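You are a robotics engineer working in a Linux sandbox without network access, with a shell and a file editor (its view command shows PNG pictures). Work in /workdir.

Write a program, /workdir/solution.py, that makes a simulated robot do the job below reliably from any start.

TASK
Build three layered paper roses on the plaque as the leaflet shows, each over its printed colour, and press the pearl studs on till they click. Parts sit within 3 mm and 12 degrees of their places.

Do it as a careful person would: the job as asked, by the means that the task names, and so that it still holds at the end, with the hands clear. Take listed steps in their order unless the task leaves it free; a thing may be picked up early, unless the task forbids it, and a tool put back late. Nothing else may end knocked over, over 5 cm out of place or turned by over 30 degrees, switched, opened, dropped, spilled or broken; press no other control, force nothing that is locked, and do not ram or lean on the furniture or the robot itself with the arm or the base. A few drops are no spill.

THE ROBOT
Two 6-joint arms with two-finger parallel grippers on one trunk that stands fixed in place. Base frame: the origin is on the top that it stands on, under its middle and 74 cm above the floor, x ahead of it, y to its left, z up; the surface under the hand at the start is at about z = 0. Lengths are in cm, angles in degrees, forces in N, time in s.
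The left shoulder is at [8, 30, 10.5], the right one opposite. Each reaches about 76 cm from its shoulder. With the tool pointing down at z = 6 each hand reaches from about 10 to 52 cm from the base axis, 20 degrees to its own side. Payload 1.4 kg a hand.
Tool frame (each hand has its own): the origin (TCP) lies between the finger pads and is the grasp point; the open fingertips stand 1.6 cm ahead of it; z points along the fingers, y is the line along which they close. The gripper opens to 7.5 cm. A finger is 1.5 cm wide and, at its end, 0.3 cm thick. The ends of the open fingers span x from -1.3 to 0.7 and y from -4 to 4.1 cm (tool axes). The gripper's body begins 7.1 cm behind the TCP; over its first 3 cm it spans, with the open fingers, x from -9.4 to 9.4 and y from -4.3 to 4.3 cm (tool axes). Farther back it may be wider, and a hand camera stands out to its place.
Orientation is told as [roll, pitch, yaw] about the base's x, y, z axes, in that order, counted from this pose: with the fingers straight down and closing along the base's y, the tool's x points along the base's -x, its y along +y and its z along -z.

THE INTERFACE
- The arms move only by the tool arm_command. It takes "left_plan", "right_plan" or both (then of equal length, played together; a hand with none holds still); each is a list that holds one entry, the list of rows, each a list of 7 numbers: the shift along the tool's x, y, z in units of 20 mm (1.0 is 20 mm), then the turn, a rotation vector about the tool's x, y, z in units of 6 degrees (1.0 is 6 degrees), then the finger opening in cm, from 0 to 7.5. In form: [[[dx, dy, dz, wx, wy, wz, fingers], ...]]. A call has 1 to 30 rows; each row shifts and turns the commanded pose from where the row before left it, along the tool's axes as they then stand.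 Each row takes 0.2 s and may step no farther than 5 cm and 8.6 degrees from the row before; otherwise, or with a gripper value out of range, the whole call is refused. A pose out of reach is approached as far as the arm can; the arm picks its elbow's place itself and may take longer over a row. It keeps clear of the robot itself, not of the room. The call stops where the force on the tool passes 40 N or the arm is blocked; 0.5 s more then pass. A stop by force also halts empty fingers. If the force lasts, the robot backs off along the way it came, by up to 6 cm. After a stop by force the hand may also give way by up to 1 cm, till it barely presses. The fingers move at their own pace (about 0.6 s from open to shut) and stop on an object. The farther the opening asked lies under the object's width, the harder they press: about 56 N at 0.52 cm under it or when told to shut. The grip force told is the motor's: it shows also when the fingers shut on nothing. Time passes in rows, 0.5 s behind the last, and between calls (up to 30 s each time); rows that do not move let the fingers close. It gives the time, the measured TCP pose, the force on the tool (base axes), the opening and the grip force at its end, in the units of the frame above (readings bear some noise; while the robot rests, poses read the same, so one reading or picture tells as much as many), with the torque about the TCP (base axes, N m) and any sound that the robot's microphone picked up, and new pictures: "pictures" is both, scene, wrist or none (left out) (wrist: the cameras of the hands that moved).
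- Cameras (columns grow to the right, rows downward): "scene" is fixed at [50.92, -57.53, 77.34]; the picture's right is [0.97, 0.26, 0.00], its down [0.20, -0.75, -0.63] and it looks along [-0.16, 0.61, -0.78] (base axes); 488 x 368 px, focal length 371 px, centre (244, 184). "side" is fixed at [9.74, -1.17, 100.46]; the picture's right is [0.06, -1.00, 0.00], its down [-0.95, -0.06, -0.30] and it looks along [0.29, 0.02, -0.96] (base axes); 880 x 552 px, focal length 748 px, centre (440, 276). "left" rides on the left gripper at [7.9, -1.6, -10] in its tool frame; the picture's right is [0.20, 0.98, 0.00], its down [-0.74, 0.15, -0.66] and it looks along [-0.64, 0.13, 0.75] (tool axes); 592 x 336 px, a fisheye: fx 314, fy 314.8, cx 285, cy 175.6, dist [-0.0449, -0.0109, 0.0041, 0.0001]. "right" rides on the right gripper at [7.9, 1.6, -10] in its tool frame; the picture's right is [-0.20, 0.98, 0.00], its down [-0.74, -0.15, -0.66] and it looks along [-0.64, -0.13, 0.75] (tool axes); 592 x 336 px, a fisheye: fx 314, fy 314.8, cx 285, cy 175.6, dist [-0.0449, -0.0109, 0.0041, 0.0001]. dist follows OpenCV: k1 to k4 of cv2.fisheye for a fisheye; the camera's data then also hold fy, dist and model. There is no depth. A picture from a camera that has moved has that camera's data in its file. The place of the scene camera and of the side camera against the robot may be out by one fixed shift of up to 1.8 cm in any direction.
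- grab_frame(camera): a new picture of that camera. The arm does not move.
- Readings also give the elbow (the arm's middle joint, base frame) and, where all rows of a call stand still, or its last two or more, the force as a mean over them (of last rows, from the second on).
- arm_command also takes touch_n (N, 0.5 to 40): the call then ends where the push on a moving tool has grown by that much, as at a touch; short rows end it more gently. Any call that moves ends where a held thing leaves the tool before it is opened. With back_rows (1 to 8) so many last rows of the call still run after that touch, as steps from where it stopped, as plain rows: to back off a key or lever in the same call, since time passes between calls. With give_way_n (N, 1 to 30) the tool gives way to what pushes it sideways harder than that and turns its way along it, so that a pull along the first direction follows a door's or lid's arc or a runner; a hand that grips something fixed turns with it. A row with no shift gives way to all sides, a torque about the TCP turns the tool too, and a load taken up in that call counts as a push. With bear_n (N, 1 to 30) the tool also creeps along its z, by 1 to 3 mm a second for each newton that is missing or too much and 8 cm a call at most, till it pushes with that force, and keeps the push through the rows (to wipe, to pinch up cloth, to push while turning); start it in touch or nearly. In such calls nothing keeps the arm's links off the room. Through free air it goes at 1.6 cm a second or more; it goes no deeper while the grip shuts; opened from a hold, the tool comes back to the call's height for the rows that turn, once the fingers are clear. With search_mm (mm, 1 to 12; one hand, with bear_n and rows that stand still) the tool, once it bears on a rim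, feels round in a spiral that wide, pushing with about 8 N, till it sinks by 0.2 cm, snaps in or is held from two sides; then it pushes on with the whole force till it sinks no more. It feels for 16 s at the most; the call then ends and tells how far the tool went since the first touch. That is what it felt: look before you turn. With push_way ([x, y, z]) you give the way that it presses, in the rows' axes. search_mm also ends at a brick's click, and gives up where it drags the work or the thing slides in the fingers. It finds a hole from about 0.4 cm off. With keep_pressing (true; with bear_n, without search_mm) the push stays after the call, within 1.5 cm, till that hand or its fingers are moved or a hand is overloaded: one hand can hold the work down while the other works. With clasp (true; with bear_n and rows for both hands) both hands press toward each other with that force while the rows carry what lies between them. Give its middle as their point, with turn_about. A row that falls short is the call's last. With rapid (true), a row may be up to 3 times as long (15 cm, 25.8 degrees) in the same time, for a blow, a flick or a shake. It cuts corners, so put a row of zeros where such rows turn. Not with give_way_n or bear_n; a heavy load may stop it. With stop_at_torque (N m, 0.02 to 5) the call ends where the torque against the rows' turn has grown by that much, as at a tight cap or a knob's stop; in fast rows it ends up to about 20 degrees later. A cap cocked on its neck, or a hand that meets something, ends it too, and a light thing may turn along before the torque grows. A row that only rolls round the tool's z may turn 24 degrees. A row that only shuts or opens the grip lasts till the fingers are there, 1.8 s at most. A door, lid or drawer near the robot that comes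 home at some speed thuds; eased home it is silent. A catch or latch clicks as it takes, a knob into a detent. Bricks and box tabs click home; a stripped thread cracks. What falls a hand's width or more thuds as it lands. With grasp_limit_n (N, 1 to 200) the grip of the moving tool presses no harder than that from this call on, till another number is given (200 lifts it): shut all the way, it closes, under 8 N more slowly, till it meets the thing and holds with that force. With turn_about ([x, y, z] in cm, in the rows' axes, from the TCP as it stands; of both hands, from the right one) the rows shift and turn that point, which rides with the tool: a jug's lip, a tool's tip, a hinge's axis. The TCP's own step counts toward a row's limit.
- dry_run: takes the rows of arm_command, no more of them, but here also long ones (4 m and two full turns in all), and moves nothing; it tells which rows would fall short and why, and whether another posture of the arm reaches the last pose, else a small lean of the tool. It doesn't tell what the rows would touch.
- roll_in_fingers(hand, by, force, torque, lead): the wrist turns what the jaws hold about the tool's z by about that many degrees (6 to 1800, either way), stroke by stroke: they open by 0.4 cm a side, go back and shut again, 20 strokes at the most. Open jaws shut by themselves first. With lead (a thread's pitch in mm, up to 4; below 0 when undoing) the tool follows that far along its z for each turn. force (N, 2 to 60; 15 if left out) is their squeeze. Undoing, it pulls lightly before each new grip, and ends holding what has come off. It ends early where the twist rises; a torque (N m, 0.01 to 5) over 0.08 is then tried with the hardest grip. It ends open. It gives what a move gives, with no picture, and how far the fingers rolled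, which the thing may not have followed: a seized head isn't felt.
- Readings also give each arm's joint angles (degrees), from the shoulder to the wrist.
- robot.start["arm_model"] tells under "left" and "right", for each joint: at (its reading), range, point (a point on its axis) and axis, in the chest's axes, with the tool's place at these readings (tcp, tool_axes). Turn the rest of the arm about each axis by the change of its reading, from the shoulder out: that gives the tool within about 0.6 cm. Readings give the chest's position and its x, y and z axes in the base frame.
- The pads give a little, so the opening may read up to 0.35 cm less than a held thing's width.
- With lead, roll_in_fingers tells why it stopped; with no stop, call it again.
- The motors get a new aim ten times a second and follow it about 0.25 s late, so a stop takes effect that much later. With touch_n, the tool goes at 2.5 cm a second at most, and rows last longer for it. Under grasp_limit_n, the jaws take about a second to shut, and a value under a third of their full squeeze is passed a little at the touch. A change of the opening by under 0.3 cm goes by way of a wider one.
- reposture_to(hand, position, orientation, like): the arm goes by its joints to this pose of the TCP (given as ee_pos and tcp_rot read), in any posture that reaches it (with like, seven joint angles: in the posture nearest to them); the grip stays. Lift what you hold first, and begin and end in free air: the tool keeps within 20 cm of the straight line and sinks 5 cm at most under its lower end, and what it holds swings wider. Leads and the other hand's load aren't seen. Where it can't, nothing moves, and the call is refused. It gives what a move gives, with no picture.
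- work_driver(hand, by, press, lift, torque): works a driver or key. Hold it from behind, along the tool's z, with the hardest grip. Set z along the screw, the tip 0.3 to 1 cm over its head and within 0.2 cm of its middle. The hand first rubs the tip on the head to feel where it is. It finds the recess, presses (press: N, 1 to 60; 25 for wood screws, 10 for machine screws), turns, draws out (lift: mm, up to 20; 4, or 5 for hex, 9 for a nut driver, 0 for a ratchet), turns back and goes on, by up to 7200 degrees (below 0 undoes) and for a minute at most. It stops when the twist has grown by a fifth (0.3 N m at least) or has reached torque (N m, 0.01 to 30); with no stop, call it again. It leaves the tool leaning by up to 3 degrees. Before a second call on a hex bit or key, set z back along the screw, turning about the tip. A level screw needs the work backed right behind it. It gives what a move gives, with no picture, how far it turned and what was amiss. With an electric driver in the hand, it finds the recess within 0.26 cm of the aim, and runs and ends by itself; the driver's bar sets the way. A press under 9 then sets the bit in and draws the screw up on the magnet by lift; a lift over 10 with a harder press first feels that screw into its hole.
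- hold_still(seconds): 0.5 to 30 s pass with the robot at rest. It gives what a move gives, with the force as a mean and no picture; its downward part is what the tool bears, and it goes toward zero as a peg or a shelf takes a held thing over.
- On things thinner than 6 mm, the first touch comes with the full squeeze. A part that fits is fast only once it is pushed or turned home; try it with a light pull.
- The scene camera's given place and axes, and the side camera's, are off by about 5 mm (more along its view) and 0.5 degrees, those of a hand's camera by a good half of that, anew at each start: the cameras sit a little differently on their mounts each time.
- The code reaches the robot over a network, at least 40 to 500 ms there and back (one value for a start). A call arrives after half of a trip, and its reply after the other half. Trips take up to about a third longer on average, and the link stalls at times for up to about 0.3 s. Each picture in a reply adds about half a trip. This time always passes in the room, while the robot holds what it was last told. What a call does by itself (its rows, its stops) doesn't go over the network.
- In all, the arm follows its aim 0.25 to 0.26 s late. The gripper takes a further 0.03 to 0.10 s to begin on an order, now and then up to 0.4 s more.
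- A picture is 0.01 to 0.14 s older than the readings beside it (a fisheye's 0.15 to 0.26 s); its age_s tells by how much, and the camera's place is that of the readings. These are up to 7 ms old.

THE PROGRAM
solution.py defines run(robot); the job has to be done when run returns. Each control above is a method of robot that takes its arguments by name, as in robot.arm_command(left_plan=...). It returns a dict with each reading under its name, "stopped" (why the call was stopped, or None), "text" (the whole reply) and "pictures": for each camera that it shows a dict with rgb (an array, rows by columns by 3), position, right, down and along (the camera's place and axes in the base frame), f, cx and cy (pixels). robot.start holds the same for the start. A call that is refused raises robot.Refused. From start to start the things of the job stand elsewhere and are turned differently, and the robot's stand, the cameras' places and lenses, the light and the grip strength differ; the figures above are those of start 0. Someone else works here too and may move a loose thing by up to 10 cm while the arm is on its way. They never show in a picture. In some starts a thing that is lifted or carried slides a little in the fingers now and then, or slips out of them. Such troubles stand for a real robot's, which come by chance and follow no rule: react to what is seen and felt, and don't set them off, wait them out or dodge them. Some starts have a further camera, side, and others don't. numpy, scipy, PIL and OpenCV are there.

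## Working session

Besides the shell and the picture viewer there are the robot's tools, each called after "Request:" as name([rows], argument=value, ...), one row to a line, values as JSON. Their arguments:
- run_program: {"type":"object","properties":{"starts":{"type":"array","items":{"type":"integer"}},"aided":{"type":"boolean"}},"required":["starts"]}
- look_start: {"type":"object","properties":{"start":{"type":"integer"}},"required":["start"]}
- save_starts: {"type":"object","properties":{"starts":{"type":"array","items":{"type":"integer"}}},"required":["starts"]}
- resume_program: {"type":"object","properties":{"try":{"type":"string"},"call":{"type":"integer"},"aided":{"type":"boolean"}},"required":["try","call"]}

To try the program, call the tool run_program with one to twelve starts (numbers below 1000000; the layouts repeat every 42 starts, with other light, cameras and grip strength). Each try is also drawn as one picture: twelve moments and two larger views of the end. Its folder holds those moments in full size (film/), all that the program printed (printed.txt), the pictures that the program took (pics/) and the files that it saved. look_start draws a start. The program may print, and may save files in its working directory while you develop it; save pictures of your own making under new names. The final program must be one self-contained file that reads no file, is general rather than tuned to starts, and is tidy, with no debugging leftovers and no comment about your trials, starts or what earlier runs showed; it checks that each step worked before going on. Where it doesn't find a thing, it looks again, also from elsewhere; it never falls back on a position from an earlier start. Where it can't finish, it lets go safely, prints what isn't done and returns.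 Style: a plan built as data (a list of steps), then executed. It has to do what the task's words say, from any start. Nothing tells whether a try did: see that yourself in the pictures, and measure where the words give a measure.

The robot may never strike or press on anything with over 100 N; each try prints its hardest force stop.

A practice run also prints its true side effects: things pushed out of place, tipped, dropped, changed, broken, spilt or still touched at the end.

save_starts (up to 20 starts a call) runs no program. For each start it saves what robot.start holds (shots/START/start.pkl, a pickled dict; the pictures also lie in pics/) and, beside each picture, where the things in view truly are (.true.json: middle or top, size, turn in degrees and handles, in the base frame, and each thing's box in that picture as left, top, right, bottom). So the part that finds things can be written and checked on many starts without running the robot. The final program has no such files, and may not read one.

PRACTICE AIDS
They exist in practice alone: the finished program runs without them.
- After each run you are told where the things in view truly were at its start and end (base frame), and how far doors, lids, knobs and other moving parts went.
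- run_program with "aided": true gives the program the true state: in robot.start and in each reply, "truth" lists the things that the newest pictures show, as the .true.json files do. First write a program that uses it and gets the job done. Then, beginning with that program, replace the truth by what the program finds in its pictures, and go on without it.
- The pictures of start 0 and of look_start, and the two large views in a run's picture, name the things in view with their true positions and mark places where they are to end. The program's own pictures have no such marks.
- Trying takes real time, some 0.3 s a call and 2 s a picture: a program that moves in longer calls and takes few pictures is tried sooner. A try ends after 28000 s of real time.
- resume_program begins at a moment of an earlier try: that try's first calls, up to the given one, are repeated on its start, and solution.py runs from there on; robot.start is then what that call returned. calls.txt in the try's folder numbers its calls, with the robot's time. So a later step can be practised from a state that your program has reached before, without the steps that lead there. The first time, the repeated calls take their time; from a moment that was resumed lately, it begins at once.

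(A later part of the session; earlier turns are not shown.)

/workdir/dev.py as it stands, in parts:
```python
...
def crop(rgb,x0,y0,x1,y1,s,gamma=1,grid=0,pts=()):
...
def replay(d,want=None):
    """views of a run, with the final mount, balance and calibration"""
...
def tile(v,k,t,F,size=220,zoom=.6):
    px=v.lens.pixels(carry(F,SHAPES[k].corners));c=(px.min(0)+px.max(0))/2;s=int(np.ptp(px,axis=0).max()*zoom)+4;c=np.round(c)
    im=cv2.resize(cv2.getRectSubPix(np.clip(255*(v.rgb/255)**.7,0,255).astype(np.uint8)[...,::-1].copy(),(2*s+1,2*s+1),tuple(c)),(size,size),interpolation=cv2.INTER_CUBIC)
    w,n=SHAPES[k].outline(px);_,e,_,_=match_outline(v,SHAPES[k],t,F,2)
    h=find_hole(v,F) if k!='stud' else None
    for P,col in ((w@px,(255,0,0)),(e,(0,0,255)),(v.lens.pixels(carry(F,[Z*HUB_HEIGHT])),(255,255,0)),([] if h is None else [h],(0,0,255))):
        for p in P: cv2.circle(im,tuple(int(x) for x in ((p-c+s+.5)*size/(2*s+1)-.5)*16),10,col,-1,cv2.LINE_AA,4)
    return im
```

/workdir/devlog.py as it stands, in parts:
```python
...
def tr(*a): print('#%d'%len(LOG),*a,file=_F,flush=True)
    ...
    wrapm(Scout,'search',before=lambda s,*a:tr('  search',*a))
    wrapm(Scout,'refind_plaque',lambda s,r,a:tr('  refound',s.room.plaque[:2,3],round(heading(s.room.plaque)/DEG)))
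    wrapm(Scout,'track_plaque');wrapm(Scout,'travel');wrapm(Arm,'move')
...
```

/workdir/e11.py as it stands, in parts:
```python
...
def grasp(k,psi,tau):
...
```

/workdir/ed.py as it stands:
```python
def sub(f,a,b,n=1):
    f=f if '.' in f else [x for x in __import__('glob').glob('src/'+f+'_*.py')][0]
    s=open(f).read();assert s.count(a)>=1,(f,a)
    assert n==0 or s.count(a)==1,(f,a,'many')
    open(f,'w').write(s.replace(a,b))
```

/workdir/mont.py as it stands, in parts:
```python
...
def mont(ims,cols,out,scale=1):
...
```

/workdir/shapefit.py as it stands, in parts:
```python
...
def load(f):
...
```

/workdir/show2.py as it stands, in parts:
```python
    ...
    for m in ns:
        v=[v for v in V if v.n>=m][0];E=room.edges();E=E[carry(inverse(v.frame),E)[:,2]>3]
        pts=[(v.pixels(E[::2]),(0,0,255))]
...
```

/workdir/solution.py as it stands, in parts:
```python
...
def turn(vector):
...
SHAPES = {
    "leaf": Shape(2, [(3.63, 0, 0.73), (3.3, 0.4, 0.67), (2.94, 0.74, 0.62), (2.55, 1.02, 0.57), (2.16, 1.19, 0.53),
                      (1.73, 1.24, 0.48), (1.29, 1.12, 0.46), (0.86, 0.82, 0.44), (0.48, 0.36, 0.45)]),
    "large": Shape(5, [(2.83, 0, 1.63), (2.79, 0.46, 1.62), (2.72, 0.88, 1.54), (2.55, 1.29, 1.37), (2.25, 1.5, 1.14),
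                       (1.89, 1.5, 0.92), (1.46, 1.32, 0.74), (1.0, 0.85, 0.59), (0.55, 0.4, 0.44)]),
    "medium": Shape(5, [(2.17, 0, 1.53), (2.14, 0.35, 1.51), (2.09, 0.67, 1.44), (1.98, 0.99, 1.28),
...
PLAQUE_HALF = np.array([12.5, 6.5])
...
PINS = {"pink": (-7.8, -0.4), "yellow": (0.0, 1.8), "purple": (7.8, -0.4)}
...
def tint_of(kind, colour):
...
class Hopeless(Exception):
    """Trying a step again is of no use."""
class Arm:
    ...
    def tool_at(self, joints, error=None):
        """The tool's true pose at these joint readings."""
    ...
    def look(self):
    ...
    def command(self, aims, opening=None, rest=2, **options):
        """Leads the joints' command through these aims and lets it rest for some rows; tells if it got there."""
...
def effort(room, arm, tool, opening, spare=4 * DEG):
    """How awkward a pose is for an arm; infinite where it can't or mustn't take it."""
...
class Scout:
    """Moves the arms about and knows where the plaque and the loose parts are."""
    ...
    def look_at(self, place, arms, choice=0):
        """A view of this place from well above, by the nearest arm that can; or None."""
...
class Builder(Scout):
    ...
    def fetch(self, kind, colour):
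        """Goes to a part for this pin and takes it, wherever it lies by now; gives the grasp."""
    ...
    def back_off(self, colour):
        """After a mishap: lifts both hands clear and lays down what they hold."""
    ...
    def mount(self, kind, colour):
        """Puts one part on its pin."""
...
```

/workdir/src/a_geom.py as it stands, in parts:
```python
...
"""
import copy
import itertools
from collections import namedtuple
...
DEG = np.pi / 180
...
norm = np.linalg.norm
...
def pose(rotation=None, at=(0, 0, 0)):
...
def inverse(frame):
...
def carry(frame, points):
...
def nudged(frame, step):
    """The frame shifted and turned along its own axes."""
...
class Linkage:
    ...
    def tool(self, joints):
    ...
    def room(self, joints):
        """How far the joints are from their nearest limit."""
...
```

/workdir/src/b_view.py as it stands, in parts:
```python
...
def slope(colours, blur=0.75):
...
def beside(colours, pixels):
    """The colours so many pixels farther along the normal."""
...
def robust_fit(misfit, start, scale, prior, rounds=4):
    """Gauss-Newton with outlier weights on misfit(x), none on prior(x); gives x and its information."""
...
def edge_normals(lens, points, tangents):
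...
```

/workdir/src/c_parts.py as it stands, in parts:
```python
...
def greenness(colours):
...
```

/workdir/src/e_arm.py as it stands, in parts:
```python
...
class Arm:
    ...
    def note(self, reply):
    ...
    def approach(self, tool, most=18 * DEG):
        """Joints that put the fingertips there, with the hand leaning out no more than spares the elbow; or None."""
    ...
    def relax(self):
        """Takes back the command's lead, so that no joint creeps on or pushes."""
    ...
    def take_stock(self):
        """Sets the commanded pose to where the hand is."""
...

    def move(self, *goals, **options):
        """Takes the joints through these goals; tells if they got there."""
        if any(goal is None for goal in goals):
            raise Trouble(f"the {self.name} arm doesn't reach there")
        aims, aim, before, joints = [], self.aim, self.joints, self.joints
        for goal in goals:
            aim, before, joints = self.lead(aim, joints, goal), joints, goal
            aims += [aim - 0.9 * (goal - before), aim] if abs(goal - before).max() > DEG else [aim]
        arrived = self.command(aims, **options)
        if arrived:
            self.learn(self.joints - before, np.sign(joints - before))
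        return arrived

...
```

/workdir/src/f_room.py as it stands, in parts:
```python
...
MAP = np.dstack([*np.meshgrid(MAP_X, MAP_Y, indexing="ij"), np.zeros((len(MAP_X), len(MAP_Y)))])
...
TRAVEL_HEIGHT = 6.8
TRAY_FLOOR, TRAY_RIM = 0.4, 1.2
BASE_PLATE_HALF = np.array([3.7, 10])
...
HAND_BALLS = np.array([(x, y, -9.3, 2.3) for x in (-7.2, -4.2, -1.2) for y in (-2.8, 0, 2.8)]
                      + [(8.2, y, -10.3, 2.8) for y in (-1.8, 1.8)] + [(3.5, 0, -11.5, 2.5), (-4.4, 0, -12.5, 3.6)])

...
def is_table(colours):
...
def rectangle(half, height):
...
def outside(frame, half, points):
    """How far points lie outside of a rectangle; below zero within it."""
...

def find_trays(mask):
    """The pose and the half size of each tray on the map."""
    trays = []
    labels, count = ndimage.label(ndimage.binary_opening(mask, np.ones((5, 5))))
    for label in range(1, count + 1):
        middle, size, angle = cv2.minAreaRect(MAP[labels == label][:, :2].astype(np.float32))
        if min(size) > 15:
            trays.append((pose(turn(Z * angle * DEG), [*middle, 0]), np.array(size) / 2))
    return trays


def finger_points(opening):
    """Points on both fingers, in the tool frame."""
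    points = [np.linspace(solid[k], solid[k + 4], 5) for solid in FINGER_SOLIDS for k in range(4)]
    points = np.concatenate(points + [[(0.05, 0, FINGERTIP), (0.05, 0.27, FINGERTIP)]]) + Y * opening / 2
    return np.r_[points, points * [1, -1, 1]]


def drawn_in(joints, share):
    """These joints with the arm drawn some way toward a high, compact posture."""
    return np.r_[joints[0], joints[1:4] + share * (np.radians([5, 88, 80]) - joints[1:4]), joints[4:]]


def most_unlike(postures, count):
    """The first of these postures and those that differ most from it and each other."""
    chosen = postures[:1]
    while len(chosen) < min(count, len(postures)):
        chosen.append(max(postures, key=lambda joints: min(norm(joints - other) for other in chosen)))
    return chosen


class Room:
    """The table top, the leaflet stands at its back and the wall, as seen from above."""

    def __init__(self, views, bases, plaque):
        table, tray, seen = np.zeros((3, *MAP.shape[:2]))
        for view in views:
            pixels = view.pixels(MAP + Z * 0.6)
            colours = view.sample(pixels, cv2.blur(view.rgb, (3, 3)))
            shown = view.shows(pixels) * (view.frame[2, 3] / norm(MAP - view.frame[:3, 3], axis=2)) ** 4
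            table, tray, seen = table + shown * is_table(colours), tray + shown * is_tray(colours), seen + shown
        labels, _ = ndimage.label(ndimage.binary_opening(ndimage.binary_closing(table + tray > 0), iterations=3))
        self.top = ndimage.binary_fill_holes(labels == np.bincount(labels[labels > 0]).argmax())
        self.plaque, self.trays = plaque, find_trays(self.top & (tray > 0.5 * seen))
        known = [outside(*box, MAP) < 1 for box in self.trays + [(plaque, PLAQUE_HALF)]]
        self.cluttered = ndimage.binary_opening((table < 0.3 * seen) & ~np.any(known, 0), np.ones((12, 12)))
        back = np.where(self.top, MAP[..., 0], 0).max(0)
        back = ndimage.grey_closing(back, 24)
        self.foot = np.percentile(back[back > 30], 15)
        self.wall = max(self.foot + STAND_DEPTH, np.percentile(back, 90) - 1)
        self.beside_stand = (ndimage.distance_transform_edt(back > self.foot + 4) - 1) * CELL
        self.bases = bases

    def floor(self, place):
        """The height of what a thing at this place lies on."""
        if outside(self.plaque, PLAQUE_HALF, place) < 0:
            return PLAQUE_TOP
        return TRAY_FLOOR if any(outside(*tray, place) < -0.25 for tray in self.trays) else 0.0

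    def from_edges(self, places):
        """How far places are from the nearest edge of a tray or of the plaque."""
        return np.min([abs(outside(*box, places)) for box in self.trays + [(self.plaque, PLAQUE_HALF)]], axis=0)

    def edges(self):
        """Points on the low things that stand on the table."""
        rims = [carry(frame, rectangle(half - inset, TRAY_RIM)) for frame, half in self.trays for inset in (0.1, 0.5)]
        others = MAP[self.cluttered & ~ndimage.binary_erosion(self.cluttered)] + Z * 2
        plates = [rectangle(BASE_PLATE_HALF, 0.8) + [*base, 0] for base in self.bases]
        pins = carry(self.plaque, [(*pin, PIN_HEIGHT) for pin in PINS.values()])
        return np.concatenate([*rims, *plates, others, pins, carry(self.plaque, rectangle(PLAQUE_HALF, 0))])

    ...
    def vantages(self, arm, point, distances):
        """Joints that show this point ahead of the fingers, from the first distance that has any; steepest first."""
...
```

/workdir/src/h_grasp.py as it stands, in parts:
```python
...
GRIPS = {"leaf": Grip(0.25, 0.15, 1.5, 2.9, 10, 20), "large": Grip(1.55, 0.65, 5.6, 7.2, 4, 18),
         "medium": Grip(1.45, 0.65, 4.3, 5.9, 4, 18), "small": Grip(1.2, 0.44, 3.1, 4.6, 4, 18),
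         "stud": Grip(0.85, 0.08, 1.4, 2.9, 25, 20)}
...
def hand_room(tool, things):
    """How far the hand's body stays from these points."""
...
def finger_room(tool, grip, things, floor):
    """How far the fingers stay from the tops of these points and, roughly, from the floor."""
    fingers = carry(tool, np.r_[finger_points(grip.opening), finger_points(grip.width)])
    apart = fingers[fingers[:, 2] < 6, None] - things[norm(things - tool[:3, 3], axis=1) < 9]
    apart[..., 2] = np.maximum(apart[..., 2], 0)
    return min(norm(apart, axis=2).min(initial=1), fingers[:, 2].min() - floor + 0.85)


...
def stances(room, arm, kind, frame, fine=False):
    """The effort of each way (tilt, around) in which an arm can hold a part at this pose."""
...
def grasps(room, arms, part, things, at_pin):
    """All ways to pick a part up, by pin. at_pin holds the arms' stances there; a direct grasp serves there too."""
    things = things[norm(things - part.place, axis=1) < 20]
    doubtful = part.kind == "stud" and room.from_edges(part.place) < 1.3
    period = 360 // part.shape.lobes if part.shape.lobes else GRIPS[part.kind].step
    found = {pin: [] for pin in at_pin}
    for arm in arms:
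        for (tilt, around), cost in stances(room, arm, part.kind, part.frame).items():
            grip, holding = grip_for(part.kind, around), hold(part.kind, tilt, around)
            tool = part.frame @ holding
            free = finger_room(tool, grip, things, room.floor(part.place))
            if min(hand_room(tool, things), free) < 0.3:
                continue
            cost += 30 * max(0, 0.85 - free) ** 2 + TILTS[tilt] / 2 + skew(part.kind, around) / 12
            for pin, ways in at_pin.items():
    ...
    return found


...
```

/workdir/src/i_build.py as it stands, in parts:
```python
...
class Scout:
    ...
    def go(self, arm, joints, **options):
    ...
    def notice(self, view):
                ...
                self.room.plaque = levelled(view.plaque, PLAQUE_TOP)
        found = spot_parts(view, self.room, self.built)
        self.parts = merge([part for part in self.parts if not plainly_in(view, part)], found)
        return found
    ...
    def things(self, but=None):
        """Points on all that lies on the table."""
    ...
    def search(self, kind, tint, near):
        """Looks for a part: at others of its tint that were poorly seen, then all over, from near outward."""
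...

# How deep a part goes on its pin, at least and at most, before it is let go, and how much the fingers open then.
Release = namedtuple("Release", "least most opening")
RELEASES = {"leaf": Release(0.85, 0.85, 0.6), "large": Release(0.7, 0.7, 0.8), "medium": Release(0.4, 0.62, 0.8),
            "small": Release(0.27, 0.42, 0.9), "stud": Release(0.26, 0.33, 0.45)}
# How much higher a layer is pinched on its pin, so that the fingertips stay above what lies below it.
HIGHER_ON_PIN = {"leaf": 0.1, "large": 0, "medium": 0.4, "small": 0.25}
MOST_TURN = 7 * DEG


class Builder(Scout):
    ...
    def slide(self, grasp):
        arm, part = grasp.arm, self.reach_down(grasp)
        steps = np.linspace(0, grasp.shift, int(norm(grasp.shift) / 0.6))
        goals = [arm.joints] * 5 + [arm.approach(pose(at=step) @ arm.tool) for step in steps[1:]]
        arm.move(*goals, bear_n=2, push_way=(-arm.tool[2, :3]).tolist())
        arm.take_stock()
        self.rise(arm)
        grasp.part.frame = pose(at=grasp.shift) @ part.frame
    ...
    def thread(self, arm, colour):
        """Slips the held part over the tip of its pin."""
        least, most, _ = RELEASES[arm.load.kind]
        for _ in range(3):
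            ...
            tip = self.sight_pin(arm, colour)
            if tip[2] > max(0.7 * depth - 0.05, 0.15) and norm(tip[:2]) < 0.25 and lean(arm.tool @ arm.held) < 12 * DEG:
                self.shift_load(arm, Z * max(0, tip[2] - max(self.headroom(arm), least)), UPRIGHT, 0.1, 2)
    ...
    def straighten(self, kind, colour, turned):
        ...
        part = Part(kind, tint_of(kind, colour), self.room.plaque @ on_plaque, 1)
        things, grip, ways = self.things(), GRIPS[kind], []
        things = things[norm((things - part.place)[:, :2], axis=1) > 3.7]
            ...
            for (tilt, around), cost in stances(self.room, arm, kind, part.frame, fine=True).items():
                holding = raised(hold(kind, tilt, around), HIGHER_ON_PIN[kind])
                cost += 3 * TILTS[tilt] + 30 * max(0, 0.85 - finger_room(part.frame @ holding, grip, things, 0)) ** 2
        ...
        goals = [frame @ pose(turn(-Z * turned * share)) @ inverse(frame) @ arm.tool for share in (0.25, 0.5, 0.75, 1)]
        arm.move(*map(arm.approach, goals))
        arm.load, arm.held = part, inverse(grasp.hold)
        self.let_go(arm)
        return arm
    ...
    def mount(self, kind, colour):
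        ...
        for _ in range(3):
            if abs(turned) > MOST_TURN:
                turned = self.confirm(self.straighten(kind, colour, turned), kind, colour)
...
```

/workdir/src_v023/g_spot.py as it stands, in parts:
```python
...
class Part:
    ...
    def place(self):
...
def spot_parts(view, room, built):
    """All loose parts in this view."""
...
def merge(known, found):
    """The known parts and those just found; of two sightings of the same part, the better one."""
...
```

View /workdir/tmp/m.png

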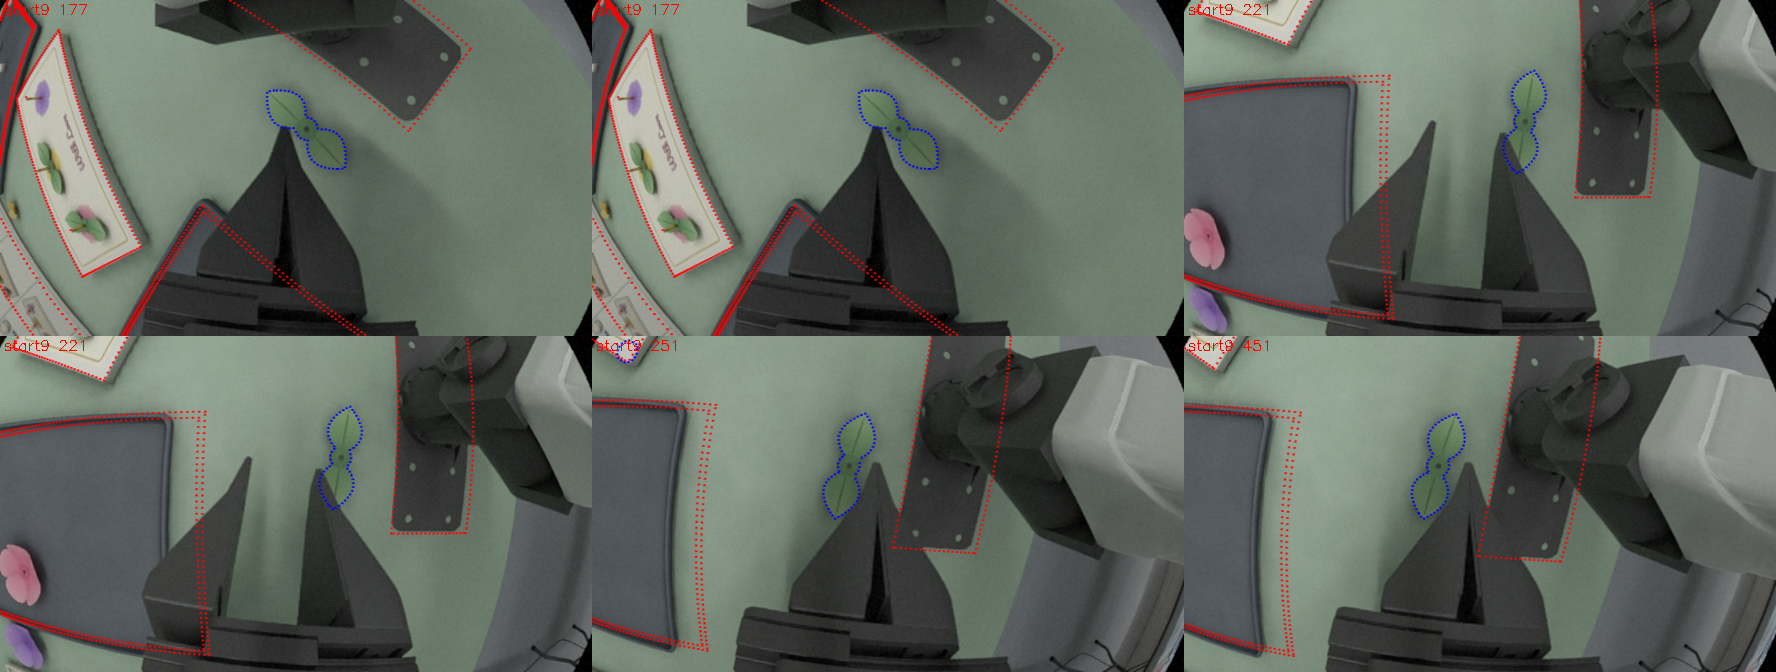

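```bash
cd /workdir && python jl.py 029_start9 182-216 | cut -c1-200; python steps.py 029_start9 184-193 | cut -c30-200; python - <<'E'
from dev import *
A,V,LOG=replay('runs/029_start9',lambda n:0);a=A['left']
for n in (185,189,192,212,213):
    a.note(LOG[n-1]['r']);print(n,a.joints/DEG,(carry(a.tool,HAND_BALLS[:,:3])[:,2]-HAND_BALLS[:,3]).min(),a.tool[2,:3])
print(a.linkage.limits/DEG)
E
```

```text
182 7 tip [ 13.4  34.6   2.4] dcmd [-19.8  17.0   2.5 -10.1   9.7  -9.5] dj [-19.1  15.4   2.8  -7.6   7.9  -8.0] lead [-0.6  0.6  0.6 -1.3  0.8 -0.8]
184 4 tip [ 13.5  34.7   1.4] dcmd [-0.0  3.3 -0.0 -2.1  0.2 -0.0] dj [ 0.1  3.0  0.1 -1.9  0.1 -0.3] lead [-0.6  0.8  0.5 -1.5  0.9 -0.5]
185 3 tip [ 13.7  34.8   1.3] dcmd [ 0.0 -2.5  0.0 -0.4 -0.1  0.0] dj [-0.0 -0.5 -0.0 -0.6  0.0  0.0] lead [-0.6 -1.2  0.5 -1.4  0.8 -0.5]
186 4 tip [ 13.6  34.8   1.2] dcmd [-0.0  3.7 -0.0 -0.6 -0.1 -0.0] dj [-0.0  0.5 -0.1  0.1  0.0 -0.1] lead [-0.6  2.0  0.6 -2.1  0.7 -0.5]
187 4 tip [ 13.6  34.7   1.3] dcmd [-0.0  0.9 -0.0 -0.6 -0.5 -0.0] dj [-0.0  0.9 -0.6  0.7 -0.1  0.1] lead [-0.5  2.1  1.2 -3.4  0.3 -0.5]
188 4 tip [ 13.6  34.8   1.4] dcmd [-0.0  1.2 -0.0 -0.7  0.5 -0.0] dj [-0.0  0.1 -0.0  0.1  0.1 -0.0] lead [-0.5  3.1  1.2 -4.2  0.7 -0.5]
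189 4 tip [ 13.5  34.8   1.5] dcmd [-0.0  1.1 -0.0 -0.8 -0.4 -0.0] dj [ 0.0  0.9 -0.5  0.8  0.0 -0.0] lead [-0.5  3.3  1.8 -5.7  0.2 -0.5]
190 3 tip [ 13.6  34.7   1.7] dcmd [ 0.3 -3.1 -1.6  5.4 -0.3  0.4] dj [-0.0 -0.1 -0.2  0.5 -0.2  0.1] lead [-0.2  0.3  0.4 -0.8  0.1 -0.1]
191 4 tip [ 13.5  34.7   1.8] dcmd [-0.0  3.3 -0.0 -2.1  0.7 -0.0] dj [ 0.0  0.8 -0.5  0.7  0.1 -0.0] lead [-0.2  2.7  0.9 -3.6  0.7 -0.1]
192 4 tip [ 13.6  34.8   2.0] dcmd [-0.0  1.8 -0.0 -1.3 -0.6 -0.0] dj [ 0.0  1.4 -1.0  1.2 -0.1 -0.0] lead [-0.3  3.2  1.9 -6.2  0.2 -0.1]
193 3 tip [ 13.5  34.7   2.1] dcmd [ 0.1 -2.9 -1.7  5.9 -0.2  0.1] dj [ 0.1 -0.1 -0.1  0.3 -0.1  0.1] lead [-0.2  0.3  0.2 -0.6 -0.0 -0.0]
194 4 tip [ 13.6  34.8   3.2] dcmd [ 0.0 -5.2  0.0  3.8  0.0  0.0] dj [ 0.0 -3.6 -0.1  1.7 -0.1  0.0] lead [-0.3 -1.3  0.3  1.6  0.0 -0.1]
195 9 tip [ 13.6  34.7   7.6] dcmd [ -2.4 -24.3   1.7   3.9   2.6   4.7] dj [ -2.4 -24.9   1.4   4.2   1.7   4.2] lead [-0.4 -0.8  0.6  1.3  1.0  0.4]
200 30 tip [ 18.7  38.5   8.5] dcmd [ 19.7   6.1 -12.1  -1.4   3.0  53.6] dj [ 18.9   6.3 -12.3  -1.2   2.9  53.7] lead [ 0.5 -0.9  0.9  1.1  1.1  0.4]
201 5 tip [ 13.6  34.5   7.1] dcmd [-0.0 -1.9 11.6  1.3  0.0 -0.0] dj [-0.0 -2.4 12.0  1.4  0.1  0.1] lead [ 0.5 -0.4  0.5  1.0  1.0  0.3]
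205 7 tip [ 13.4  34.5   2.3] dcmd [ -0.9  18.8   2.1 -10.8   0.9   0.9] dj [-0.1 17.1  2.3 -8.5  1.0  0.7] lead [-0.3  1.3  0.3 -1.4  1.0  0.5]
207 4 tip [ 13.6  34.6   1.3] dcmd [-0.0  2.8 -0.0 -2.2 -1.3  0.0] dj [-0.1  2.8 -0.0 -2.0 -0.2  0.0] lead [-0.3  1.4  0.3 -1.5 -0.2  0.4]
208 4 tip [ 13.5  34.6   0.9] dcmd [-0.0  1.3 -0.0 -0.9  0.9  0.0] dj [-0.0  1.3  0.0 -0.7  0.2  0.0] lead [-0.3  1.4  0.3 -1.7  0.5  0.4]
209 3 tip [ 13.5  34.6   0.9] dcmd [ 0.0 -1.6  0.0 -0.3 -0.8  0.0] dj [ 0.0 -0.1 -0.0 -0.0 -0.2 -0.0] lead [-0.3 -0.0  0.3 -2.0 -0.2  0.5]
210 3 tip [ 13.5  34.6   0.9] dcmd [ 0.0 -0.9  0.0 -0.3  0.4  0.0] dj [-0.0  0.0 -0.0  0.0  0.0 -0.0] lead [-0.2 -0.9  0.3 -2.3  0.2  0.5]
211 3 tip [ 13.5  34.6   0.9] dcmd [ 0.0 -0.1  0.0 -0.3  0.1  0.0] dj [ 0.0 -0.1  0.0 -0.0  0.1  0.0] lead [-0.3 -0.9  0.3 -2.6  0.3  0.5]
212 3 tip [ 13.5  34.6   0.9] dcmd [ 0.2  0.8 -0.2  2.2 -0.3 -0.4] dj [-0.1  0.0  0.0  0.0 -0.1  0.0] lead [ 0.0 -0.1  0.1 -0.4  0.1  0.1]
213 21 tip [ 17.4  35.5   1.6] dcmd [ -4.3   9.5 -13.6   6.0  -3.8   3.4] dj [ -3.7   9.4 -12.3   7.3  -2.1   3.2] lead [-0.6  0.0 -1.2 -1.7 -1.6  0.2]
215 4 tip [ 17.3  35.5   2.7] dcmd [ 0.6 -4.0  1.2  4.8  1.6 -0.2] dj [ 0.0 -2.9  0.0  1.6  0.1  0.1] lead [ 0.0 -1.1 -0.0  1.5  0.0 -0.1]
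216 9 tip [ 17.5  35.7   7.6] dcmd [  1.7 -23.3   3.3   1.5  -2.4  -3.8] dj [  1.2 -23.4   2.4   1.7  -1.5  -3.1] lead [ 0.6 -1.0  0.9  1.3 -0.9 -0.8]

tip(tool axes) [ 0.00  0.00  0.00] z 1.39 dj [ 0.00  0.00  0.00  0.00  0.00  0.00] [0.6, 1.7, 4.7]  
tip(tool axes) [-0.24  0.13 -0.06] z 1.26 dj [-0.05 -0.46 -0.02 -0.55  0.02  0.01] [3.4, 2.6, -1.1]  
tip(tool axes) [-0.22  0.14 -0.00] z 1.21 dj [-0.05  0.08 -0.12 -0.48  0.06 -0.05] [-1.0, 0.5, 10.3]  
tip(tool axes) [-0.16  0.06 -0.09] z 1.35 dj [-0.10  0.94 -0.68  0.26 -0.02  0.02] [0.3, 1.3, 13.2]  
tip(tool axes) [-0.11  0.07 -0.09] z 1.37 dj [-0.13  1.07 -0.72  0.37  0.09 -0.02] [0.8, 2.4, 16.8]  
tip(tool axes) [ 0.01  0.01 -0.16] z 1.51 dj [-0.09  1.99 -1.23  1.13  0.11 -0.02] [2.2, 2.5, 19.9]  
tip(tool axes) [ 0.08 -0.10 -0.28] z 1.68 dj [-0.13  1.89 -1.43  1.61 -0.04  0.04] [0.9, 1.0, 4.0]  
tip(tool axes) [ 0.17 -0.09 -0.37] z 1.79 dj [-0.10  2.72 -1.94  2.26  0.09  0.02] [0.5, 1.0, 12.5]  
tip(tool axes) [ 0.28 -0.17 -0.56] z 2.03 dj [-0.05  4.08 -2.92  3.50  0.04 -0.02] [1.7, 0.1, 18.5]  
tip(tool axes) [ 0.35 -0.23 -0.63] z 2.14 dj [ 0.02  3.99 -2.98  3.78 -0.02  0.05] [1.4, 0.5, 3.4]  
185 [ 21.662  18.253 128.91   74.322  -1.441 -30.824] 2.2188690746173245 [ 0.554 -0.351 -0.755]
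189 [ 21.615  20.702 127.699  76.003  -1.352 -30.86 ] 1.808823752852124 [ 0.587 -0.367 -0.721]
192 [ 21.662  22.796 126.015  78.377  -1.416 -30.856] 1.6936412412395456 [ 0.617 -0.383 -0.687]
212 [ 38.044  19.207 129.326  73.542   4.014  27.907] 1.6589440593646279 [ 0.565  0.354 -0.745]
213 [ 34.366  28.584 116.99   80.889   1.898  31.127] 1.398661853194564 [ 0.605  0.392 -0.693]
[[-173.  -88.    2.  -88.  -88. -118.]
 [ 148.  118.  175.   88.   88.  118.]]
```

```bash
cd /workdir && cp -r src src_v029 && cat > p1.py <<'E'
from ed import sub
sub('f','''                      + [(8.2, y, -10.3, 2.8) for y in (-1.8, 1.8)] + [(3.5, 0, -11.5, 2.5), (-4.4, 0, -12.5, 3.6)])''',
'''                      + [(-8.6, y, -7.9, 1.2) for y in (-3.5, -1.2, 1.2, 3.5)]
                      + [(8.2, y, -10.3, 2.8) for y in (-1.8, 1.8)] + [(3.5, 0, -11.5, 2.5), (-4.4, 0, -12.5, 3.6)])''')
sub('f','''def finger_points(opening):''','''def fit_tray(view, frame, half):
    """A tray's pose and half size, fitted anew to its outline against the table."""
    def tray_to_table(colours):
        inside, beyond = beside(colours, -2.5), beside(colours, 3.5)
        return slope(greenness(colours), 1) / 0.012 * (is_table(beyond) & (inside[..., 2] > inside[..., 0]))

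    def moved(x):
        return nudged(frame, [x[0], x[1], 0, 0, 0, x[2]]), half + x[3:]

    def outline(x):
        return carry(moved(x)[0], square * [*moved(x)[1], 1])

    square = rectangle(np.array([5, 5]), TRAY_RIM - 0.1) / [5, 5, 1]
    square = square[abs(square[:, :2]).min(1) < 0.88]
    outward = np.trunc(square * [1.01, 1.01, 0]) @ frame[:3, :3].T
    step = np.zeros(5)
    square[((view.frame[:3, 3] - outline(step)) * outward).sum(1) > 0, 2] = 0.1
    for reach in (36, 16, 8, 4):
        pixels, normals = edge_normals(view, outline(step), np.cross(outward, Z))
        shift, found = view.search(pixels, normals, reach, tray_to_table)
        found &= norm(outline(step) - view.frame[:3, 3], axis=1) < 34

        def misfit(x):
            return (((view.pixels(outline(x)) - pixels) * normals).sum(1) - shift)[found]

        step, _ = robust_fit(misfit, step, max(1.5, reach / 4), lambda x: x / [0.5, 0.5, 0.02, 0.05, 0.05])
    return moved(step) if (abs(misfit(step)) < 2).sum() > 20 else (frame, half)


def finger_points(opening):''')
sub('i','''        found = spot_parts(view, self.room, self.built)
        self.parts = merge([part''','''        self.room.trays = [fit_tray(view, *tray) for tray in self.room.trays]
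        found = spot_parts(view, self.room, self.built)
        self.parts = merge([part''')
sub('i','''        steps = np.linspace(0, grasp.shift, int(norm(grasp.shift) / 0.6))
        goals = [arm.joints] * 5 + [arm.approach(pose(at=step) @ arm.tool) for step in steps[1:]]
        arm.move(*goals, bear_n=2, push_way=(-arm.tool[2, :3]).tolist())
        arm.take_stock()
''','''        steps = np.linspace(0, grasp.shift, int(norm(grasp.shift) / 0.8)) - 0.7 * Z
        arm.move(*[arm.approach(pose(at=step) @ arm.tool) for step in steps], loaded=True)
        arm.relax()
''')
sub('e','''    def move(self, *goals, **options):
        """Takes the joints through these goals; tells if they got there."""''','''    def move(self, *goals, loaded=False, **options):
        """Takes the joints through these goals; tells if they got there. loaded: the hand bears on something."""''')
sub('e','''        if arrived:
            self.learn''','''        if arrived and not loaded:
            self.learn''')
sub('i','''# How deep a part goes on its pin, at least and at most, before it is let go, and how much the fingers open then.
Release = namedtuple("Release", "least most opening")
RELEASES = {"leaf": Release(0.85, 0.85, 0.6), "large": Release(0.7, 0.7, 0.8), "medium": Release(0.4, 0.62, 0.8),
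            "small": Release(0.27, 0.42, 0.9), "stud": Release(0.26, 0.33, 0.45)}
# How much higher a layer is pinched on its pin, so that the fingertips stay above what lies below it.
HIGHER_ON_PIN = {"leaf": 0.1, "large": 0, "medium": 0.4, "small": 0.25}
MOST_TURN = 7 * DEG
''','''# Depths on the pin: the one that shows a part to be on it, and the least and most at which it is let go.
# Then how much the fingers open.
Release = namedtuple("Release", "sure least most opening")
RELEASES = {"leaf": Release(0.55, 0.85, 0.85, 0.6), "large": Release(0.44, 0.7, 0.7, 0.8),
            "medium": Release(0.26, 0.4, 0.62, 0.8), "small": Release(0.16, 0.27, 0.42, 0.9),
            "stud": Release(0.3, 0.42, 0.42, 0.45)}
# From which turn on its pin a layer is turned back, and how much higher it is pinched then, above what lies below.
STRAIGHTENING = {"leaf": (7 * DEG, 0.1), "large": (7 * DEG, 0), "medium": (11 * DEG, 0.45), "small": (11 * DEG, 0.3)}
''')
sub('i',"least, most, _ = RELEASES[arm.load.kind]","sure, least, most, _ = RELEASES[arm.load.kind]")
sub('i',"tip[2] > max(0.7 * depth - 0.05, 0.15) and","tip[2] > sure and")
sub('i',"things, grip, ways = self.things(), GRIPS[kind], []","things, grip, ways = self.things(), GRIPS[kind]._replace(opening=GRIPS[kind].width + 0.7, depth=0.1), []")
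sub('i',"HIGHER_ON_PIN[kind])","STRAIGHTENING[kind][1])")
sub('i','''        arm.move(*map(arm.approach, goals))
        arm.load, arm.held = part, inverse(grasp.hold)
''','''        with contextlib.suppress(Dropped):
            arm.move(*map(arm.approach, goals), loaded=True)
        arm.load, arm.held = part, inverse(grasp.hold)
''')
sub('i',"if abs(turned) > MOST_TURN:","if kind in STRAIGHTENING and abs(turned) > STRAIGHTENING[kind][0]:")
sub('a',"import copy\n","import contextlib\nimport copy\n")
sub('h','''np.r_[finger_points(grip.opening), finger_points(grip.width)])''','''np.concatenate([finger_points(width) for width in np.linspace(grip.width, grip.opening, 3)]))''')
sub('h','''            if min(hand_room(tool, things), free) < 0.3:
                continue''','''            if free < 0.12 or hand_room(tool, things) < 0.3:
                continue''')
sub('h','''    doubtful = part.kind == "stud" and room.from_edges(part.place) < 1.3
''','')
sub('h','''    for arm in arms:
        for (tilt, around), cost in stances(room, arm, part.kind, part.frame).items():''','''    for arm in arms:
        far = norm(part.place[:2] - arm.linkage.base) > 50
        doubtful = part.kind == "stud" and (far or room.from_edges(part.place) < 1.3)
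        for (tilt, around), cost in stances(room, arm, part.kind, part.frame).items():''')
sub('devlog.py',"lambda s,r,a:tr('  refound'","lambda s,r,*a:tr('  refound'")
E
python p1.py && sed -i 's/v=\[v for v in V if v.n>=m\]\[0\];E=room.edges()/v=[v for v in V if v.n>=m][0];room.trays=[fit_tray(v,*t) for t in room.trays];print([2*t[1] for t in room.trays]);E=room.edges()/' show2.py && rm -f tmp/m.png; python show2.py 029_start36:761,792 029_start20:1066,70 029_start35:260 029_start5:270 029_start9:70,215,470
```

```text
[array([29.885, 18.787]), array([18.387, 29.505])]
[array([29.885, 18.787]), array([18.501, 29.499])]
[array([29.895, 18.527]), array([18.973, 29.707])]
[array([29.892, 18.589]), array([18.973, 29.707])]
[array([19. , 29.5]), array([18.697, 29.5  ])]
[array([18. , 29.5]), array([18.565, 29.506])]
[array([29.5, 18. ]), array([18.354, 29.502])]
[array([29.5, 18. ]), array([18.367, 29.503])]
[array([29.5, 18. ]), array([18.509, 29.567])]
```

View /workdir/tmp/m.png

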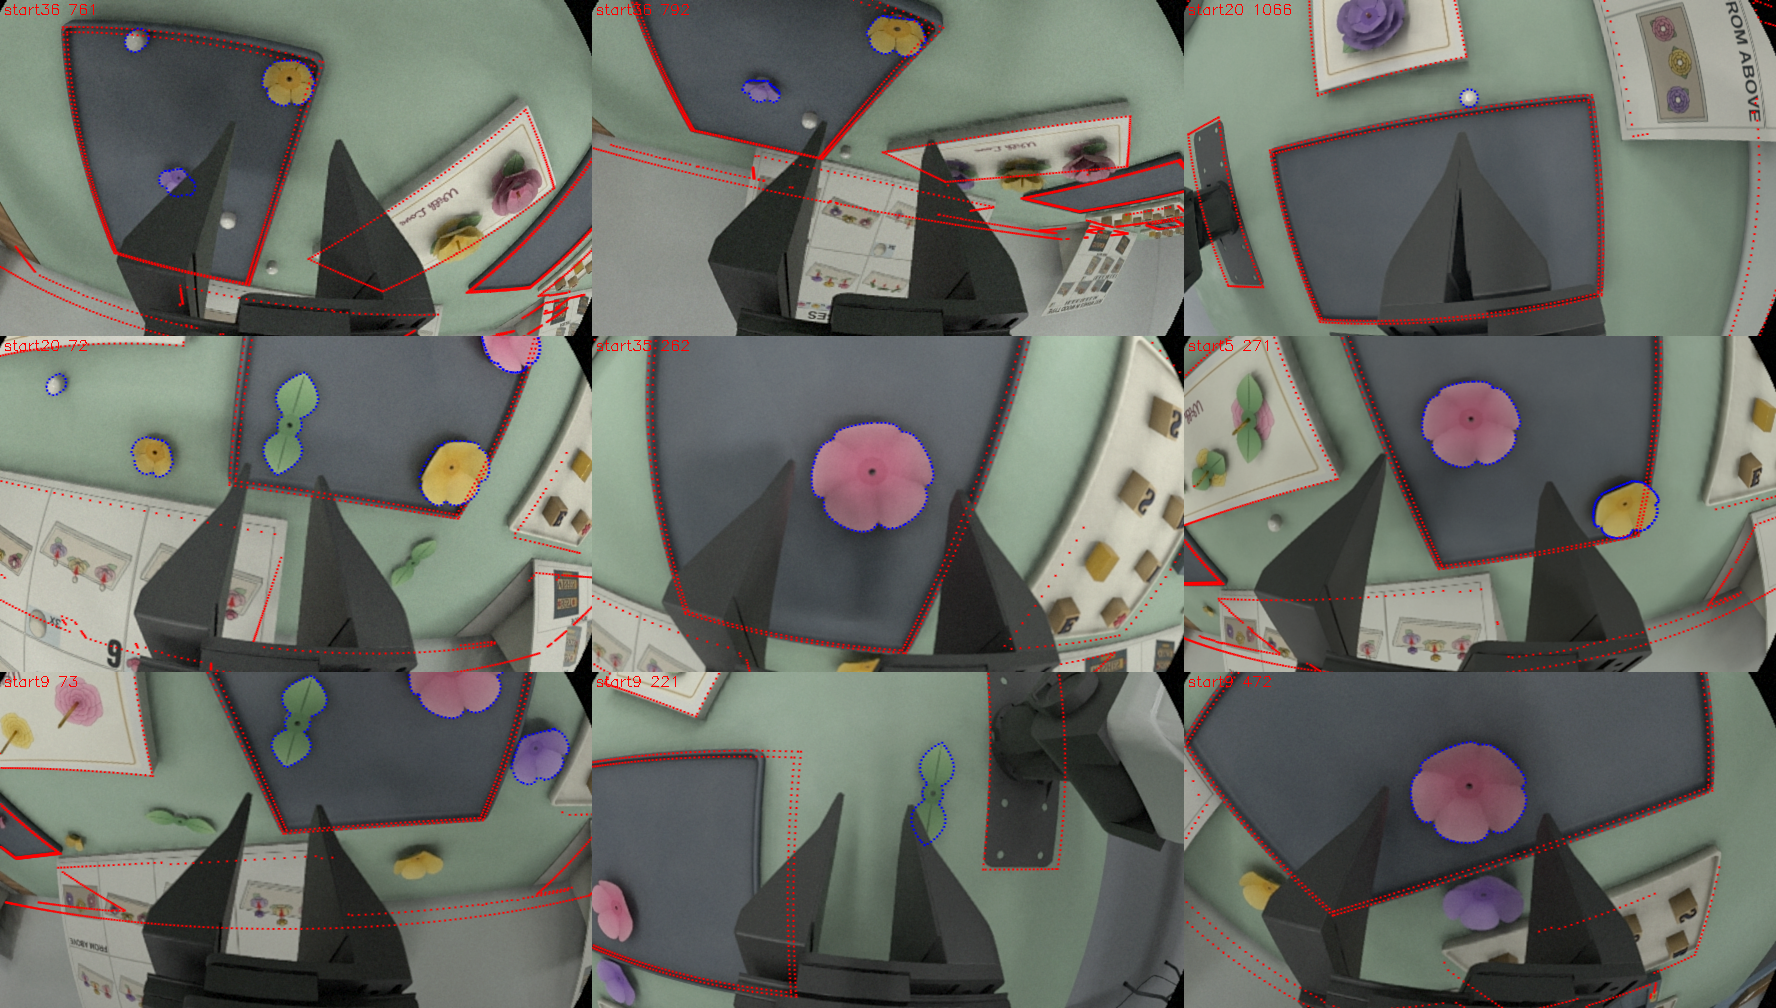

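```bash
cd /workdir && cat > t48.py <<'E'
from dev import *
import inspect
src=open('src/f_room.py').read();src=src[src.index('def fit_tray'):src.index('def finger_points')].replace('0.02, 0.05, 0.05','0.02, 1, 1').replace('step, _ =','step, I =').replace('return moved(step) if','return (moved(step),np.sqrt(np.diag(np.linalg.inv(I)))) if').replace('else (frame, half)','else None').replace('def fit_tray','def ft')
exec(src);T=[]
for r in ('029_start36','029_start20','029_start35','026_start2','026_start8'):
    A,V,LOG=replay('runs/'+r,lambda n:n<765);room=[l['room'] for l in LOG if 'room' in l][0];W=[];L=[]
    for v in V[::2]:
        for t in room['trays']:
            f=ft(v,*t)
            if f:
                for k in (0,1):
                    if f[1][3+k]<.05: (W if f[0][1][k]<12 else L).append(2*f[0][1][k])
    print(r,len(W),np.percentile(W,[25,50,75]),len(L),L and np.percentile(L,[25,50,75]))
    for v in V:
        if r=='029_start36' and v.n in (761,764):
            t=[fit_tray(v,*t) for t in room['trays']];E=np.concatenate([carry(f,rectangle(h-i,z)) for f,h in t for i,z in ((.1,1.2),(.5,1.2),(0,0))])
            T.append(crop(v.rgb.clip(0,255),200,20,360,160,4,.6,0,[(v.pixels(E[::2]),(0,0,255))]))
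mont(T,2,'tmp/m.png')
E
rm -f tmp/m.png; python t48.py
```

```text
029_start36 12 [18.685 18.731 18.816] 5 [29.605 29.636 29.676]
029_start20 22 [18.466 18.649 18.742] 5 [29.662 29.708 29.738]
029_start35 13 [18.606 18.624 18.768] 7 [29.474 29.573 29.644]
026_start2 14 [18.572 18.636 18.688] 5 [29.369 29.58  29.651]
026_start8 11 [18.701 18.747 18.795] 1 [29.637 29.637 29.637]
```

View /workdir/tmp/m.png

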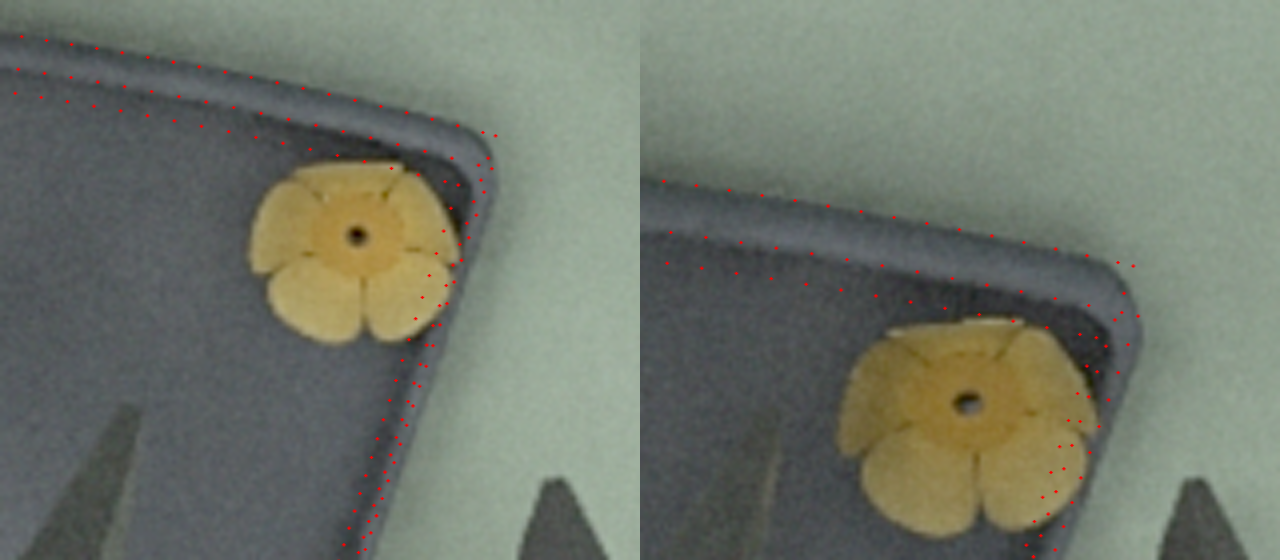

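```bash
cd /workdir && python - <<'E'
from ed import sub
sub('f','''    square[((view.frame[:3, 3] - outline(step)) * outward).sum(1) > 0, 2] = 0.1
''','')
sub('f',"TRAY_RIM - 0.1) /","TRAY_RIM - 0.3) /")
E
python t48.py
```

```text
029_start36 12 [18.992 19.014 19.104] 5 [29.954 30.033 30.058]
029_start20 22 [18.931 19.014 19.074] 5 [30.029 30.071 30.169]
029_start35 14 [18.936 18.967 19.126] 7 [29.895 29.963 30.05 ]
026_start2 14 [18.896 18.988 19.027] 4 [29.765 29.905 29.994]
026_start8 11 [18.969 19.033 19.068] 1 [29.934 29.934 29.934]
```

```bash
cd /workdir && python - <<'E'
from ed import sub
import re
s=open('src/f_room.py').read()
a=s.index('def find_trays');b=s.index('def finger_points')
s=s[:a]+'''def find_trays(mask):
    """The pose of each tray on the map."""
    trays = []
    labels, count = ndimage.label(ndimage.binary_opening(mask, np.ones((5, 5))))
    for label in range(1, count + 1):
        middle, size, angle = cv2.minAreaRect(MAP[labels == label][:, :2].astype(np.float32))
        if min(size) > 15:
            trays.append(pose(turn(Z * (angle + 90 * np.argmax(size)) * DEG), [*middle, 0]))
    return trays


def fit_tray(view, tray):
    """A tray's pose, fitted anew to its outline against the table."""
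    def tray_to_table(colours):
        inside, beyond = beside(colours, -2.5), beside(colours, 3.5)
        return slope(greenness(colours), 1) / 0.012 * (is_table(beyond) & (inside[..., 2] > inside[..., 0]))

    def moved(x):
        return nudged(tray, [x[0], x[1], 0, 0, 0, x[2]])

    lip, step = rectangle(TRAY_HALF, TRAY_RIM - 0.3)[::2], np.zeros(3)
    lip = lip[(TRAY_HALF - abs(lip[:, :2])).max(1) > 1]
    tangents = np.cross(np.round(lip / [*TRAY_HALF, np.inf] * 0.501), Z) @ tray[:3, :3].T
    for reach in (50, 20, 8, 4):
        pixels, normals = edge_normals(view, carry(moved(step), lip), tangents)
        shift, found = view.search(pixels, normals, reach, tray_to_table)
        found &= norm(carry(tray, lip) - view.frame[:3, 3], axis=1) < 34

        def misfit(x):
            return (((view.pixels(carry(moved(x), lip)) - pixels) * normals).sum(1) - shift)[found]

        step, _ = robust_fit(misfit, step, max(1.5, reach / 4), lambda x: x / [1, 1, 0.03])
    return moved(step) if (abs(misfit(step)) < 2).sum() > 25 else tray


'''+s[b:]
open('src/f_room.py','w').write(s)
sub('f',"TRAY_FLOOR, TRAY_RIM = 0.4, 1.2","TRAY_HALF, TRAY_FLOOR, TRAY_RIM = np.array([15, 9.5]), 0.4, 1.2")
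sub('f',"for box in self.trays + [(plaque, PLAQUE_HALF)]]","for box in self.boxes()]")
sub('f',"for box in self.trays + [(self.plaque, PLAQUE_HALF)]]","for box in self.boxes()]")
sub('f',"outside(*tray, place)","outside(tray, TRAY_HALF, place)")
sub('f',"[carry(frame, rectangle(half - inset, TRAY_RIM)) for frame, half in self.trays for inset in (0.1, 0.5)]","[carry(tray, rectangle(TRAY_HALF - inset, TRAY_RIM)) for tray in self.trays for inset in (0.1, 0.4)]")
sub('f','''    def floor(self, place):''','''    def boxes(self):
        return [(self.plaque, PLAQUE_HALF)] + [(tray, TRAY_HALF) for tray in self.trays]

    def floor(self, place):''')
sub('f','''def most_unlike(postures, count):
    """The first of these postures and those that differ most from it and each other."""
    chosen = postures[:1]
    while len(chosen) < min(count, len(postures)):
        chosen.append(max(postures, key=lambda joints: min(norm(joints - other) for other in chosen)))
    return chosen''','''def most_unlike(choices, count, trait=np.asarray):
    """The first of these choices and those whose trait differs most from it and each other."""
    chosen = choices[:1]
    while len(chosen) < min(count, len(choices)):
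        chosen.append(max(choices, key=lambda one: min(norm(trait(one) - trait(other)) for other in chosen)))
    return chosen''')
E
cat > x_collect.py <<'E'
# development only: build the lower layers, then drop the other parts about the plaque and take views of them
def _views(b,arm,kind,tint,near):
    T=[x for x in arm.reply['truth'] if kind in x['name'] and 'block' not in x['name'] and (kind in('leaf','stud') or tint in x['name'])]
    if not T: return
    x=min(T,key=lambda x:norm(np.array(x['centre'][:2])-near[:2]));p=np.array(x['centre'])
    for j in most_unlike(b.room.vantages(arm,p,(25,30,36)),4,lambda j:(arm.tool_at(j)@arm.mount)[:3,3]):
        b.go(arm,j,opening=0,grasp_limit_n=200);v=arm.look();v.log['sample']=(kind,tint,x,copy.deepcopy(b.built),b.room.plaque)
    print(kind[:2]+tint[:2],x['tilt'],end='; ')
def _drop(b,kind,colour):
    rng=np.random.default_rng(len(LOG));b.last_seen,b.failed=b.room.plaque[:3,3],[]
    for _ in range(3):
        g=b.fetch(kind,colour)
        if g.arm.load: break
    else: return
    arm=g.arm;own=rng.random()<.3
    p=carry(b.room.plaque,[*PINS[colour],0])+np.r_[rng.normal(size=2)*(.9 if own else 4),0]
    tool=pose(b.room.plaque@pose(turn(Z*0)),p)
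    for ang in sorted(range(-180,180,20),key=lambda a:effort(b.room,arm,pose(turn(Z*a*DEG),p+4*Z)@inverse(arm.held),3))[:1]:
        b.go(arm,arm.approach(pose(turn(rng.normal(size=3)*.25*[1,1,0])@turn(Z*ang*DEG),p+5.5*Z)@inverse(arm.held),45*DEG))
    arm.load=None;arm.command([],opening=7.5,rest=8);arm.look();arm.command([],rest=2)
    _views(b,arm,kind,tint_of(kind,colour),p)
def _tipped(b):
    for l in LOG:
        for x in l['r'].get('truth',[]):
            if 'stud' in x['name'] and x['tilt']>30:
                arm=b.look_at(np.array(x['centre']),b.arms).arm;arm.command([],rest=2);return _views(b,arm,'stud','pearl',np.array(x['centre']))
def _plan(b):
    K=list(SHAPES);n=[2,3,0,3,2][int(abs(b.room.plaque[1,3])*1.7)%5];print('built',n)
    for i,k in enumerate(K):
        for c in PINS:
            try: b.mount(k,c) if i<n else _drop(b,k,c)
            except (Trouble,Hopeless) as e:
                print(k,c,e)
                try: b.back_off(c)
                except Trouble: pass
def _nosearch(s,*a): raise Hopeless('no search')
Scout.search=_nosearch
PLAN=[PLAN[0],(_tipped,()),(_plan,())]
E
cat src/*.py devlog.py x_collect.py > solution.py && python -c "import solution"; python -c "
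for y in (-.43,15.5,5.65): print([2,3,0,3,2][int(abs(y)*1.7)%5])"
```

```text
2
3
2
```

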